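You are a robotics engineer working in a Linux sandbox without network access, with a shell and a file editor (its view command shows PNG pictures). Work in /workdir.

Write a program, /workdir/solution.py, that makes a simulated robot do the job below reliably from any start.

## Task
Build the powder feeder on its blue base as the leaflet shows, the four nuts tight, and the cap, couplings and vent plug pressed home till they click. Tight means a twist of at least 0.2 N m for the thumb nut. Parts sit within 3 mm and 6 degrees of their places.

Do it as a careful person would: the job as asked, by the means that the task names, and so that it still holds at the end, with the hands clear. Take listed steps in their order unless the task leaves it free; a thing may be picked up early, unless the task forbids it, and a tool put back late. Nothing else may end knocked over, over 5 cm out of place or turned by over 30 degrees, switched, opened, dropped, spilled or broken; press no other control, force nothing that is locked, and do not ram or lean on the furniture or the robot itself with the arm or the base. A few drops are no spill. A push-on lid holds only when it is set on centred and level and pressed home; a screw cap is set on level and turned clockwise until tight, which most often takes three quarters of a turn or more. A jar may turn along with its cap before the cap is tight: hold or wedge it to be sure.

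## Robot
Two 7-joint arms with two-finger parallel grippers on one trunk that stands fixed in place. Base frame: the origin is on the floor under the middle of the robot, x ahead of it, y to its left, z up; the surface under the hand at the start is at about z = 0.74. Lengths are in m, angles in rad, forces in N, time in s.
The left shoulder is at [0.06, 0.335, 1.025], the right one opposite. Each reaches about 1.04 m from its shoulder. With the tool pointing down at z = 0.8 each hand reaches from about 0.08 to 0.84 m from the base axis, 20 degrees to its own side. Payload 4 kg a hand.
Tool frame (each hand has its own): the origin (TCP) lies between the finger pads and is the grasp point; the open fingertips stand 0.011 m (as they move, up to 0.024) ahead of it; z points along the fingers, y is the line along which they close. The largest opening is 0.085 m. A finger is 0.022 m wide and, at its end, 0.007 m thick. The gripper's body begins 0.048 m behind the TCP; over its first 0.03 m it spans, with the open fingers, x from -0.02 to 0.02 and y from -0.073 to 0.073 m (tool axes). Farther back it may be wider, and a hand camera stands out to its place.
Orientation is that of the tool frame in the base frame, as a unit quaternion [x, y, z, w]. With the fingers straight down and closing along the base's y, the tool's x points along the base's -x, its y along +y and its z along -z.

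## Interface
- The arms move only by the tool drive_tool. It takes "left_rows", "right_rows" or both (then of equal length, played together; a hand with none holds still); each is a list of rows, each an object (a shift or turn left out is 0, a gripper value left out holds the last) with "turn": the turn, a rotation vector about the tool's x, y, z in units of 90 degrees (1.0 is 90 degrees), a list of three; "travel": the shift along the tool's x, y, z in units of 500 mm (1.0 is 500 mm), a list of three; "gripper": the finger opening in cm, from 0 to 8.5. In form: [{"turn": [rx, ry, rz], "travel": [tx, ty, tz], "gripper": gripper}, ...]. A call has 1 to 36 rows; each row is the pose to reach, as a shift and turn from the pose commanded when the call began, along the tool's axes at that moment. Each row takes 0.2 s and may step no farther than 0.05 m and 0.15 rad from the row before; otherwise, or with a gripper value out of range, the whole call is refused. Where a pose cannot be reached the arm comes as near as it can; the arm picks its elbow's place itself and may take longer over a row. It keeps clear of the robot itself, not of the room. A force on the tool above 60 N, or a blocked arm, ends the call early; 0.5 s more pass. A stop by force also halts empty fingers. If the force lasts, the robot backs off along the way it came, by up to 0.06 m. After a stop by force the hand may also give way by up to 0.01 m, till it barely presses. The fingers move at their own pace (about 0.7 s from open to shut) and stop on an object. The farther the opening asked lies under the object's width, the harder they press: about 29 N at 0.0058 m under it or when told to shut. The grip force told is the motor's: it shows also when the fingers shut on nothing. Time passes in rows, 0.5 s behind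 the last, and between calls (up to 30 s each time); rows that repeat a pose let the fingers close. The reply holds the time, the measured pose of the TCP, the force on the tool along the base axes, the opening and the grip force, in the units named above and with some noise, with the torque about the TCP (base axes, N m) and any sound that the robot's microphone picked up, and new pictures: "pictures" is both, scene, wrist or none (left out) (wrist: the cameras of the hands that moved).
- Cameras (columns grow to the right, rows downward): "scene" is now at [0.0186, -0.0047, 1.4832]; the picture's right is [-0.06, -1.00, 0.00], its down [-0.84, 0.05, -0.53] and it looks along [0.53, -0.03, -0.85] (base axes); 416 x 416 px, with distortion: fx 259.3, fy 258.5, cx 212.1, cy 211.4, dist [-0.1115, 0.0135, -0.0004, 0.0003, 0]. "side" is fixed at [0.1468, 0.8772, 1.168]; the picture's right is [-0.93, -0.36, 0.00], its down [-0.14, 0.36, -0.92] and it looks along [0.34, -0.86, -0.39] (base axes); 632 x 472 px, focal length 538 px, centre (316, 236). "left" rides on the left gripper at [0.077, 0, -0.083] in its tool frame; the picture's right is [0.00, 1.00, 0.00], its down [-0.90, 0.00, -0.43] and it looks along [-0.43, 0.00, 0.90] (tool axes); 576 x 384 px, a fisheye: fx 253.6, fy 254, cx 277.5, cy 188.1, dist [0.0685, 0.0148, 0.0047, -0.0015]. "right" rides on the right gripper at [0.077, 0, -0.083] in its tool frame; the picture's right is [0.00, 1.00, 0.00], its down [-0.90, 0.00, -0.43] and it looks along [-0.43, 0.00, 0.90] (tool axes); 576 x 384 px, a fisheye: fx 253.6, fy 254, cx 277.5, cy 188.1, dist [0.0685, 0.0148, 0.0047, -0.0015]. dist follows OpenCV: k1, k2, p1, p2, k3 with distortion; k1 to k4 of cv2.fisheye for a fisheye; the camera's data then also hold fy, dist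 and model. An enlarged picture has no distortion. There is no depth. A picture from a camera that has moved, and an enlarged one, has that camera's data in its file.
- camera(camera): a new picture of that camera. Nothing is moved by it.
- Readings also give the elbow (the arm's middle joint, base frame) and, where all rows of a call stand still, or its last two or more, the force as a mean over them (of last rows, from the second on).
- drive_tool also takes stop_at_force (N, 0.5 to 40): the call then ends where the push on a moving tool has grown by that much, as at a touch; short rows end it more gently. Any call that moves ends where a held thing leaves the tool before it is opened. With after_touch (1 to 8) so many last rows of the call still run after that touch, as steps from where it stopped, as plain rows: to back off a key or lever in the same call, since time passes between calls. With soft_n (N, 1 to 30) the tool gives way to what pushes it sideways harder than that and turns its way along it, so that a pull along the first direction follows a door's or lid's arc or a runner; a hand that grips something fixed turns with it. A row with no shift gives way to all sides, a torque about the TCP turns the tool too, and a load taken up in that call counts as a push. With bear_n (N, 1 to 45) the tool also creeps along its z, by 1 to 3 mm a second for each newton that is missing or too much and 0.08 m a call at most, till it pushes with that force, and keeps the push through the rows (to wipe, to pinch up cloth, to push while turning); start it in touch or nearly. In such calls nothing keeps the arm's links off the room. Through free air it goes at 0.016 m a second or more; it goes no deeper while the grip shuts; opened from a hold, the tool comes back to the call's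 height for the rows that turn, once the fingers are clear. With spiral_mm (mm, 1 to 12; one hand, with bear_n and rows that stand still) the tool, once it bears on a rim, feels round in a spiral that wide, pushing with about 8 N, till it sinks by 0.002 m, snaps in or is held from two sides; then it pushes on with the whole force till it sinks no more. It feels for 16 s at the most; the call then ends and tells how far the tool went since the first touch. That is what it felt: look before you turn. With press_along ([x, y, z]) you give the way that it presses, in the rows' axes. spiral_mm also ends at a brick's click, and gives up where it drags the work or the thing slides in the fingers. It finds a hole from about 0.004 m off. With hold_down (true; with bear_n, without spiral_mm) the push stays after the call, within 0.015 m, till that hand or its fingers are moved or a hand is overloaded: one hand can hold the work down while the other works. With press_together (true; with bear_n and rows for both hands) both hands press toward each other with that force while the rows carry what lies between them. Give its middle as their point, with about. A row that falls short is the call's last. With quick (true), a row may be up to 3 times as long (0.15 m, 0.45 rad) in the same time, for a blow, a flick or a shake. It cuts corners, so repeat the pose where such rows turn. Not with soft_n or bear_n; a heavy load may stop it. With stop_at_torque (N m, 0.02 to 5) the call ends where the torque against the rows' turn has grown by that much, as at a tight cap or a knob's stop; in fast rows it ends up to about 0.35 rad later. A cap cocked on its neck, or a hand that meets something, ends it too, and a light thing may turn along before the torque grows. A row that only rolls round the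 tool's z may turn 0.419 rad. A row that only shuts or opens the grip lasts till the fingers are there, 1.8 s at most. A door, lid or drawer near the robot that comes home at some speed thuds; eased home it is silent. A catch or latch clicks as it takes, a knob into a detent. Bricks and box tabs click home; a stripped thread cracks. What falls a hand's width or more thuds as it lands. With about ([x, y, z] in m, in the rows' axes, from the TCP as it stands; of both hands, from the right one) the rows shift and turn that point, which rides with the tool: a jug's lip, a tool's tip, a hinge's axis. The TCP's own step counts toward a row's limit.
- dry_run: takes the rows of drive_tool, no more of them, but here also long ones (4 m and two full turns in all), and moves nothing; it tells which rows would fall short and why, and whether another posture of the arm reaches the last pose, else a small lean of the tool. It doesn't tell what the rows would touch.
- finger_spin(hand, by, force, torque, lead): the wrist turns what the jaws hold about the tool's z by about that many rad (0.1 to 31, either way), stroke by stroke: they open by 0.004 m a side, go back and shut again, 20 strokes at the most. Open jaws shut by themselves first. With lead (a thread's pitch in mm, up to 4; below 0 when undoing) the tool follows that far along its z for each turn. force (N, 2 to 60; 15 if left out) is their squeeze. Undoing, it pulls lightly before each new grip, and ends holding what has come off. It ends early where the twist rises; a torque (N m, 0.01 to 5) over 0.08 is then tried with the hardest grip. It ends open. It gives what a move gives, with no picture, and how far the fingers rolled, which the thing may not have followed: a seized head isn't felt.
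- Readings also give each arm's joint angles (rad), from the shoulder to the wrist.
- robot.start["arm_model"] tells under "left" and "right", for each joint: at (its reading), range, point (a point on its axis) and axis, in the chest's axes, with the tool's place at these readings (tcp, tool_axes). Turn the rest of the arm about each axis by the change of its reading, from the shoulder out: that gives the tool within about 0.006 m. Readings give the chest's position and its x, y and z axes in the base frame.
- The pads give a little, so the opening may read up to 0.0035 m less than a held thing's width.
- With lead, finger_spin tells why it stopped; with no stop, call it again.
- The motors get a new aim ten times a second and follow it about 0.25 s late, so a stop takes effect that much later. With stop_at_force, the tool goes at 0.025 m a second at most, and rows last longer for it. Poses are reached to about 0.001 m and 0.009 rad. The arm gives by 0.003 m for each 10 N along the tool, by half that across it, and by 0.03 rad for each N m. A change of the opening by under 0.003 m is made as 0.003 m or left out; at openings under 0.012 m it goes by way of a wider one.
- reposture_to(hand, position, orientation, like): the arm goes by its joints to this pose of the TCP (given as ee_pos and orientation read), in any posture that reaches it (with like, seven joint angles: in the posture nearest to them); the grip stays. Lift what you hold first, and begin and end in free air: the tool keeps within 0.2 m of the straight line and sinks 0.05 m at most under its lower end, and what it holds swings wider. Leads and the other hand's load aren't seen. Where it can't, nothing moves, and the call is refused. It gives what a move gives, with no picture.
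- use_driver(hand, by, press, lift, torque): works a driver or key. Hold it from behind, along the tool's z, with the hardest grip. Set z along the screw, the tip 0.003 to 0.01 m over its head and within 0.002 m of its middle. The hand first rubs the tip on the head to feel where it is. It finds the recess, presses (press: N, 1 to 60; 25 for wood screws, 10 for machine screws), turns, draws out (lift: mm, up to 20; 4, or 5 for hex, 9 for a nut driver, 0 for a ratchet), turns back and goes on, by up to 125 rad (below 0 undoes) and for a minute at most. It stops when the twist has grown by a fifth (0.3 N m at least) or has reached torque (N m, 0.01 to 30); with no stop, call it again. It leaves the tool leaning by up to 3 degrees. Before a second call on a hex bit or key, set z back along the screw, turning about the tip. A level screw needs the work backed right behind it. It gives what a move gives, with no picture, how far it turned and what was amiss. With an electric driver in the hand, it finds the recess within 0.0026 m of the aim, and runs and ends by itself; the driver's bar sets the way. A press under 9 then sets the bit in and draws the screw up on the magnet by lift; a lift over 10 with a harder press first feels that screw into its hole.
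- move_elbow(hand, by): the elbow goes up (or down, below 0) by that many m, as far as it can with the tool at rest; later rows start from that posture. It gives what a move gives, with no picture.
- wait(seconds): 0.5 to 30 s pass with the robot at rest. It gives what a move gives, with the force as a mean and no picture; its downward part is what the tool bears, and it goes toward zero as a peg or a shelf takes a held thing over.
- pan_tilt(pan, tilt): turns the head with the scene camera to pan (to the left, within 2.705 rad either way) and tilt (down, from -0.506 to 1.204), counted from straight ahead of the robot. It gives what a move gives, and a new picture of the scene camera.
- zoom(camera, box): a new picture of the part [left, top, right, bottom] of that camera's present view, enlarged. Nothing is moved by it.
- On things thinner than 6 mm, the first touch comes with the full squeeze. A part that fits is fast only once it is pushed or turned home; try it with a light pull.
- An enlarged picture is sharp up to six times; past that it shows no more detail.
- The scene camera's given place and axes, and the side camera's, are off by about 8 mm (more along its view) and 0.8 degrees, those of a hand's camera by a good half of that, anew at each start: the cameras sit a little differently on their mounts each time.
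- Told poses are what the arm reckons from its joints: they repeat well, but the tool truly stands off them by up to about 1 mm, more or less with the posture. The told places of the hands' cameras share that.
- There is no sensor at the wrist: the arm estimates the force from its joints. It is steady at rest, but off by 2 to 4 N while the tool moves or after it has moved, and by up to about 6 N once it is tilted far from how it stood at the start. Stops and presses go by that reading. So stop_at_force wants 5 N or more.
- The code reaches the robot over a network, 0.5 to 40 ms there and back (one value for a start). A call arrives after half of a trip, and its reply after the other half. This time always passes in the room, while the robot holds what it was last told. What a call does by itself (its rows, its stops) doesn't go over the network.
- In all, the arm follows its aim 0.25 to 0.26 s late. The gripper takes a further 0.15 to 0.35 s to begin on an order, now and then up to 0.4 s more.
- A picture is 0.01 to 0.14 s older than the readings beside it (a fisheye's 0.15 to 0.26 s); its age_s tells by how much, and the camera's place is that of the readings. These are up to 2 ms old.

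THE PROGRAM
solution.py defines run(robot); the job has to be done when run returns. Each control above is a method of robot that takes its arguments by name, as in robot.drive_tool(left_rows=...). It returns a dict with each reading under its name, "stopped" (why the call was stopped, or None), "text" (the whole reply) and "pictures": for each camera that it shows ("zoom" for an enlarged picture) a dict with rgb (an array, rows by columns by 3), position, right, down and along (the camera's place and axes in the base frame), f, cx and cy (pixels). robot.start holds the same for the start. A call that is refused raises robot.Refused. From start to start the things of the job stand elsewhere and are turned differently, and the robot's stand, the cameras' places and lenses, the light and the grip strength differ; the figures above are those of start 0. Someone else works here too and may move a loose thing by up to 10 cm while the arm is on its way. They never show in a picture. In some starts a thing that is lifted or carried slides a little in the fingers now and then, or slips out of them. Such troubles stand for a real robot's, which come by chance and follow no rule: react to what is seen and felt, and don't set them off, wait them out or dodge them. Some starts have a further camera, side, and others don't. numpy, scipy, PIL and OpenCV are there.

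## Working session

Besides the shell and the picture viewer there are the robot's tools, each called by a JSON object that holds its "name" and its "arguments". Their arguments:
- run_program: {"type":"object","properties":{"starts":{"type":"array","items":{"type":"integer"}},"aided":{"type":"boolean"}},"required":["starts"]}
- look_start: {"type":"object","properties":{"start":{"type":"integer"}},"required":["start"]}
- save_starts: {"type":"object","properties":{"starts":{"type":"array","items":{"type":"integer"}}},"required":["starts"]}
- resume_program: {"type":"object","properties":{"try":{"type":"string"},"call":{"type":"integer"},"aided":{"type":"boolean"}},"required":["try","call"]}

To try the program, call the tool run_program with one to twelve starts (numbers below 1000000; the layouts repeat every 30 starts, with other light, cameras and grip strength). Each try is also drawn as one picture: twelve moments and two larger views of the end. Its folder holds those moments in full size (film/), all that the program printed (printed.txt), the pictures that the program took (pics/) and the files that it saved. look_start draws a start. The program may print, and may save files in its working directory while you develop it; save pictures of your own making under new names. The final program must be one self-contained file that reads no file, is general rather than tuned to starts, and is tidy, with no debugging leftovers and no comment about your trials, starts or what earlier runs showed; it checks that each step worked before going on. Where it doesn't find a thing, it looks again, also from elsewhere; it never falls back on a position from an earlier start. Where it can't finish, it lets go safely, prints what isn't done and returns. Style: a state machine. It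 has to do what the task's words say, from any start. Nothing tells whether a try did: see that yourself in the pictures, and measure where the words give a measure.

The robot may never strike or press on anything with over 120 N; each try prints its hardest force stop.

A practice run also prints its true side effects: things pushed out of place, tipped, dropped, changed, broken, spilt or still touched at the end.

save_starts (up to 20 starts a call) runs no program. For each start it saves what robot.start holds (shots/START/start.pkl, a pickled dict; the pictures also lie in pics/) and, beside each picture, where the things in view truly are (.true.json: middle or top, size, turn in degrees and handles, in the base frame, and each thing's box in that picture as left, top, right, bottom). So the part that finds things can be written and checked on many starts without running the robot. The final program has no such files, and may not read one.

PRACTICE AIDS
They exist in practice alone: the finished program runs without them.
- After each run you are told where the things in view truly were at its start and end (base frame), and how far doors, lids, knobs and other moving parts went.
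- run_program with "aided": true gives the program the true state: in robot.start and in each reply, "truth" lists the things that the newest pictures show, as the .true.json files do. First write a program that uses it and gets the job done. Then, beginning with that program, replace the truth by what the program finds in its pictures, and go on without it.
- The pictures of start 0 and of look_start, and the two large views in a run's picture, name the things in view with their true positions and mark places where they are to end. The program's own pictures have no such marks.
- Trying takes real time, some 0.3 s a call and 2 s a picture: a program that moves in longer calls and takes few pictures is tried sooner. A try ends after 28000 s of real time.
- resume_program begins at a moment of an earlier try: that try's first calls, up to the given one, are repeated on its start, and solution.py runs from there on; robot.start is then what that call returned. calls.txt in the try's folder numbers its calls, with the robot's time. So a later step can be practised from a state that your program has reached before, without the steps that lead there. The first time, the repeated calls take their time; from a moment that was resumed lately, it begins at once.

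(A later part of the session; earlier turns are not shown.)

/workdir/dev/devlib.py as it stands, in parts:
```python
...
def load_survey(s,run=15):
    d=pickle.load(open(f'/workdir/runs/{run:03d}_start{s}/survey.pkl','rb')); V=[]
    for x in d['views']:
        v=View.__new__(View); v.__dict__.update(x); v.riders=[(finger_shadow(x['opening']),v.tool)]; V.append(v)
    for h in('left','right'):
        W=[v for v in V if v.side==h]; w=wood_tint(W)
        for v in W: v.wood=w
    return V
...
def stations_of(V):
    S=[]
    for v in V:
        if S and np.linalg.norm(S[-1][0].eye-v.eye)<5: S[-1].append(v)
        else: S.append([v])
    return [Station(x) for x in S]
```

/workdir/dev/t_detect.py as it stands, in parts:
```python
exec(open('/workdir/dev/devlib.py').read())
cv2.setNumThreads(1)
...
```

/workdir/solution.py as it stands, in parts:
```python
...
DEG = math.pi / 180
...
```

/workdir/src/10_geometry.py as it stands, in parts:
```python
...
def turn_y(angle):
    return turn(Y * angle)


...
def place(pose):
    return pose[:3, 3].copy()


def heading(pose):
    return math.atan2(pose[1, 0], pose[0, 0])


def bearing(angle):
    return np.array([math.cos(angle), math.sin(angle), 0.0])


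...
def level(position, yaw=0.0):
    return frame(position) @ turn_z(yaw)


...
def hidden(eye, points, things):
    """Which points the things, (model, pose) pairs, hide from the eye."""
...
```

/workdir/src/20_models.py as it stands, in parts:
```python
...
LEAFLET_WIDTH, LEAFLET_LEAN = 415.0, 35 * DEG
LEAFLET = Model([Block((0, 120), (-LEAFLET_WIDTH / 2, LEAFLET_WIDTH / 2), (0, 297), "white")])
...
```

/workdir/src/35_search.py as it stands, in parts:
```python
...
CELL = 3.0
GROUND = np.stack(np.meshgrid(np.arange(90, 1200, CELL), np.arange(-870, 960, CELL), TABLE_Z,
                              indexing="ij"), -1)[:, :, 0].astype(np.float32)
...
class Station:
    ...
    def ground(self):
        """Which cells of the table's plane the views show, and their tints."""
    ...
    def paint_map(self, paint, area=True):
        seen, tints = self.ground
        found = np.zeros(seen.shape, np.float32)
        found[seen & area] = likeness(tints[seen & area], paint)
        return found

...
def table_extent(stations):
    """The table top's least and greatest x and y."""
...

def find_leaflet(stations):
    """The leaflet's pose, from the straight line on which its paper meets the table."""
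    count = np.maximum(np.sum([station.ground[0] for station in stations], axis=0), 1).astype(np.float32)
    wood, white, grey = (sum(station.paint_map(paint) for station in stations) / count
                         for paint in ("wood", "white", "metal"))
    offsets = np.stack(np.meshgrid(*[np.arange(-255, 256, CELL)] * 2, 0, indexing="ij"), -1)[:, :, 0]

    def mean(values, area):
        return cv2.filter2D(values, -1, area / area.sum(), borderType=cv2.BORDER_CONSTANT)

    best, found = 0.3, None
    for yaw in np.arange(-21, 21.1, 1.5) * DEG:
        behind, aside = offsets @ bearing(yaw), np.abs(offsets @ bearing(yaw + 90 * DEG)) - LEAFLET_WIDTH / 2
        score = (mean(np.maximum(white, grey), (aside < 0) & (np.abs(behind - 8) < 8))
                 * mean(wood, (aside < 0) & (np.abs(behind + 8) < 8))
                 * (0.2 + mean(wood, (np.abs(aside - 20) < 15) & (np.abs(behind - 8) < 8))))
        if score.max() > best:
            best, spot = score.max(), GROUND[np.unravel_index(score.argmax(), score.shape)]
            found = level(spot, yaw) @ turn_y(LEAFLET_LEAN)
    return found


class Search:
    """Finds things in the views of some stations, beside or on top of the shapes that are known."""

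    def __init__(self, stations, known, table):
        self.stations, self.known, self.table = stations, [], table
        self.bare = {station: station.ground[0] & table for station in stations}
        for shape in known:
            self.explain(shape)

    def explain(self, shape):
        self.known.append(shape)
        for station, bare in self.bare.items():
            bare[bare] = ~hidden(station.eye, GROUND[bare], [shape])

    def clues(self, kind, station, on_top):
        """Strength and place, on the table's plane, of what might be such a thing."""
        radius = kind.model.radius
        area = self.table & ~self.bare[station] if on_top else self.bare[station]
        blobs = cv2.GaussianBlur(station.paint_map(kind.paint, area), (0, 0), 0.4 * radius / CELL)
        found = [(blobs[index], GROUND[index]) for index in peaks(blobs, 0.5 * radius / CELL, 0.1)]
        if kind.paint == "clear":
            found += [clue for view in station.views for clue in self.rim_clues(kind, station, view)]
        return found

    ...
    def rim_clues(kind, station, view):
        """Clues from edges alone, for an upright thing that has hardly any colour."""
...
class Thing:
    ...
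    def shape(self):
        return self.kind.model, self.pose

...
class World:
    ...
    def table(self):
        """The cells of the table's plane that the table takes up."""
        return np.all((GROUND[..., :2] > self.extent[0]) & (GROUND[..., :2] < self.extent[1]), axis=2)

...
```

View /workdir/dev/worlds/12.jpg

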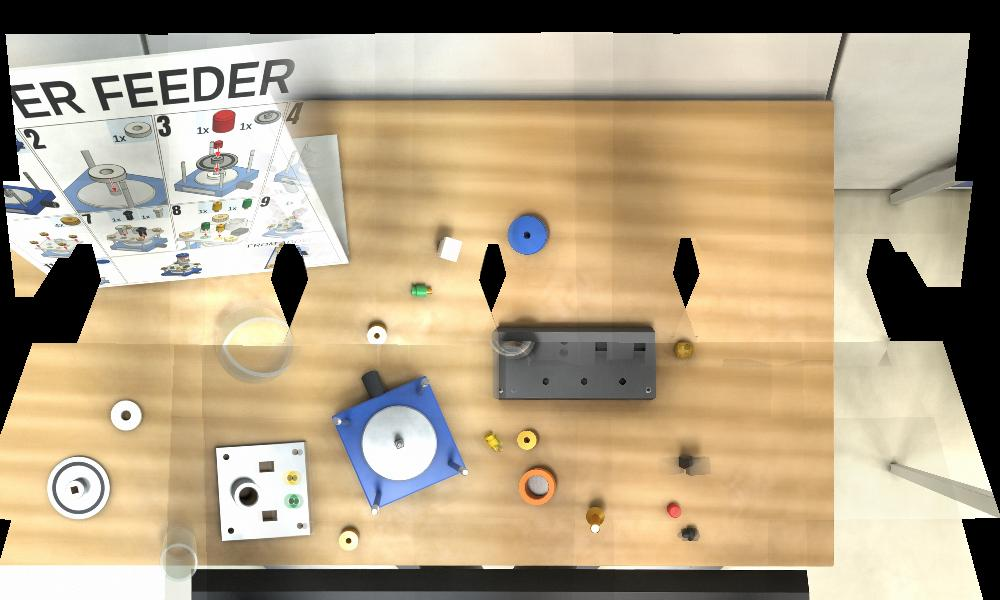

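```bash
cd /workdir; python - <<'EOF'
def sub(path, old, new, count=1):
    t=open(path).read()
    assert old in t, (path, old)
    open(path,'w').write(t.replace(old,new,count))
t=open('src/35_search.py').read()
a=t.index('def find_leaflet'); b=t.index('class Search:')
t=t[:a]+'''def find_leaflet(stations):
    """The leaflet's pose, from the straight line on which its paper meets the table."""
    count = np.sum([station.ground[0] for station in stations], axis=0).astype(np.float32)
    wood, white, grey = (sum(station.paint_map(paint) for station in stations) / np.maximum(count, 1)
                         for paint in ("wood", "white", "metal"))
    paper, seen = np.maximum(white, grey), np.minimum(count, 1)
    offsets = np.stack(np.meshgrid(*[np.arange(-255, 256, CELL)] * 2, 0, indexing="ij"), -1)[:, :, 0]

    def mean(values, area):
        total, shown = (cv2.filter2D(image, -1, area / area.sum(), borderType=cv2.BORDER_CONSTANT)
                        for image in (values, seen))
        return total / np.maximum(shown, 0.5)

    best, found = 0.2, None
    for yaw in np.arange(-21, 21.1, 1.5) * DEG:
        behind, aside = offsets @ bearing(yaw), np.abs(offsets @ bearing(yaw + 90 * DEG)) - LEAFLET_WIDTH / 2
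        score = (mean(paper, (aside < 0) & (np.abs(behind - 8) < 8))
                 * mean(wood, (aside < 0) & (np.abs(behind + 8) < 8))
                 * mean(paper, (aside < 0) & (np.abs(behind - 80) < 60))
                 * (0.2 + mean(wood, (np.abs(aside - 20) < 15) & (np.abs(behind - 8) < 8))))
        if score.max() > best:
            best, spot = score.max(), GROUND[np.unravel_index(score.argmax(), score.shape)]
            found = level(spot, yaw) @ turn_y(LEAFLET_LEAN)
    return found


'''+t[b:]
open('src/35_search.py','w').write(t)
sub('src/35_search.py','''        self.stations, self.known, self.table = stations, [], table
        self.bare = {station: station.ground[0] & table for station in stations}
''','''        self.stations, self.known = stations, []
        self.bare = {station: station.ground[0] & table for station in stations}
        self.covered = {station: np.zeros_like(table) for station in stations}
''')
sub('src/35_search.py','''            bare[bare] = ~hidden(station.eye, GROUND[bare], [shape])
''','''            behind = hidden(station.eye, GROUND[bare], [shape])
            self.covered[station][bare] = behind & (shape[0] is not LEAFLET)
            bare[bare] = ~behind
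''')
sub('src/35_search.py','''        area = self.table & ~self.bare[station] if on_top else self.bare[station]
''','''        area = (self.covered if on_top else self.bare)[station]
''')
sub('src/35_search.py','''        if kind.paint == "clear":
            found += [clue for view in station.views for clue in self.rim_clues(kind, station, view)]
''','''        if kind.paint == "clear" and not on_top:
            found += [clue for view in station.views for clue in self.rim_clues(kind, station, view)]
''')
EOF
cat > /tmp/t11.py <<'EOF'
exec(open('/workdir/dev/devlib.py').read())
cv2.setNumThreads(1)
import inspect
src=open('/workdir/src/35_search.py').read(); a=src.index('def find_leaflet'); b=src.index('class Search:')
exec(src[a:b].replace('    return found','    return found,best,score'))
run=int(sys.argv[1])
for s in map(int,sys.argv[2:]):
    V=load_survey(s,run); S=stations_of(V); lf,best,score=find_leaflet(S)
    print(s,None if lf is None else (place(lf)[:2],round(heading(lf)/DEG,1)),'%.2f'%best, table_extent(S))
EOF
(OMP_NUM_THREADS=1 python /tmp/t11.py 15 1 2 3 4 5 6 7 8 9 12 21 25 > /tmp/a.txt 2>&1 &
OMP_NUM_THREADS=1 python /tmp/t11.py 16 10 11 13 14 15 16 17 18 19 20 22 23 > /tmp/b.txt 2>&1; wait); cat /tmp/a.txt /tmp/b.txt
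```

```text
1 (array([804., 333.]), -7.5) 0.88 (array([ 351., -648.], dtype=float32), array([1002.,  648.], dtype=float32))
2 (array([744., 399.]), 6.0) 0.81 (array([ 303., -549.], dtype=float32), array([999., 741.], dtype=float32))
3 (array([780., 240.]), -1.5) 0.82 (array([ 351., -696.], dtype=float32), array([999., 597.], dtype=float32))
4 (array([801., 357.]), 0.0) 0.97 (array([ 351., -495.], dtype=float32), array([1002.,  744.], dtype=float32))
5 (array([816., 438.]), 6.0) 0.77 (array([ 402., -498.], dtype=float32), array([1002.,  738.], dtype=float32))
6 (array([804., 240.]), 9.0) 0.87 (array([ 351., -696.], dtype=float32), array([1002.,  600.], dtype=float32))
7 (array([687., 315.]), -1.5) 0.81 (array([ 255., -648.], dtype=float32), array([948., 648.], dtype=float32))
8 (array([828., 216.]), 3.0) 0.89 (array([ 351., -696.], dtype=float32), array([1002.,  597.], dtype=float32))
9 (array([648., 354.]), -9.0) 0.77 (array([ 201., -546.], dtype=float32), array([900., 747.], dtype=float32))
12 (array([636., 417.]), 6.0) 0.82 (array([ 204., -498.], dtype=float32), array([900., 747.], dtype=float32))
21 (array([870., 195.]), -4.5) 0.80 (array([ 402., -648.], dtype=float32), array([1002.,  648.], dtype=float32))
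25 (array([723., 414.]), 0.0) 0.80 (array([ 303., -498.], dtype=float32), array([999., 744.], dtype=float32))
10 (array([828., 228.]), 0.0) 0.96 (array([ 351., -597.], dtype=float32), array([1047.,  699.], dtype=float32))
11 (array([663., 219.]), -6.0) 0.89 (array([ 204., -696.], dtype=float32), array([897., 597.], dtype=float32))
13 (array([687., 366.]), -3.0) 0.87 (array([ 252., -597.], dtype=float32), array([945., 699.], dtype=float32))
14 (array([840., 360.]), 3.0) 0.86 (array([ 402., -546.], dtype=float32), array([1062.,  744.], dtype=float32))
15 (array([672., 387.]), 4.5) 0.87 (array([ 252., -597.], dtype=float32), array([948., 696.], dtype=float32))
16 (array([762., 342.]), 6.0) 0.85 (array([ 303., -549.], dtype=float32), array([999., 744.], dtype=float32))
17 (array([723., 447.]), 6.0) 0.81 (array([ 303., -549.], dtype=float32), array([996., 744.], dtype=float32))
18 (array([816., 315.]), -6.0) 0.91 (array([ 351., -648.], dtype=float32), array([1047.,  648.], dtype=float32))
19 (array([723., 297.]), 0.0) 0.83 (array([ 252., -597.], dtype=float32), array([948., 696.], dtype=float32))
20 (array([705., 387.]), 9.0) 0.82 (array([ 252., -498.], dtype=float32), array([948., 747.], dtype=float32))
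22 (array([822., 495.]), 1.5) 0.81 (array([ 402., -498.], dtype=float32), array([1050.,  738.], dtype=float32))
23 (array([663., 354.]), 4.5) 0.85 (array([ 252., -597.], dtype=float32), array([948., 696.], dtype=float32))
```

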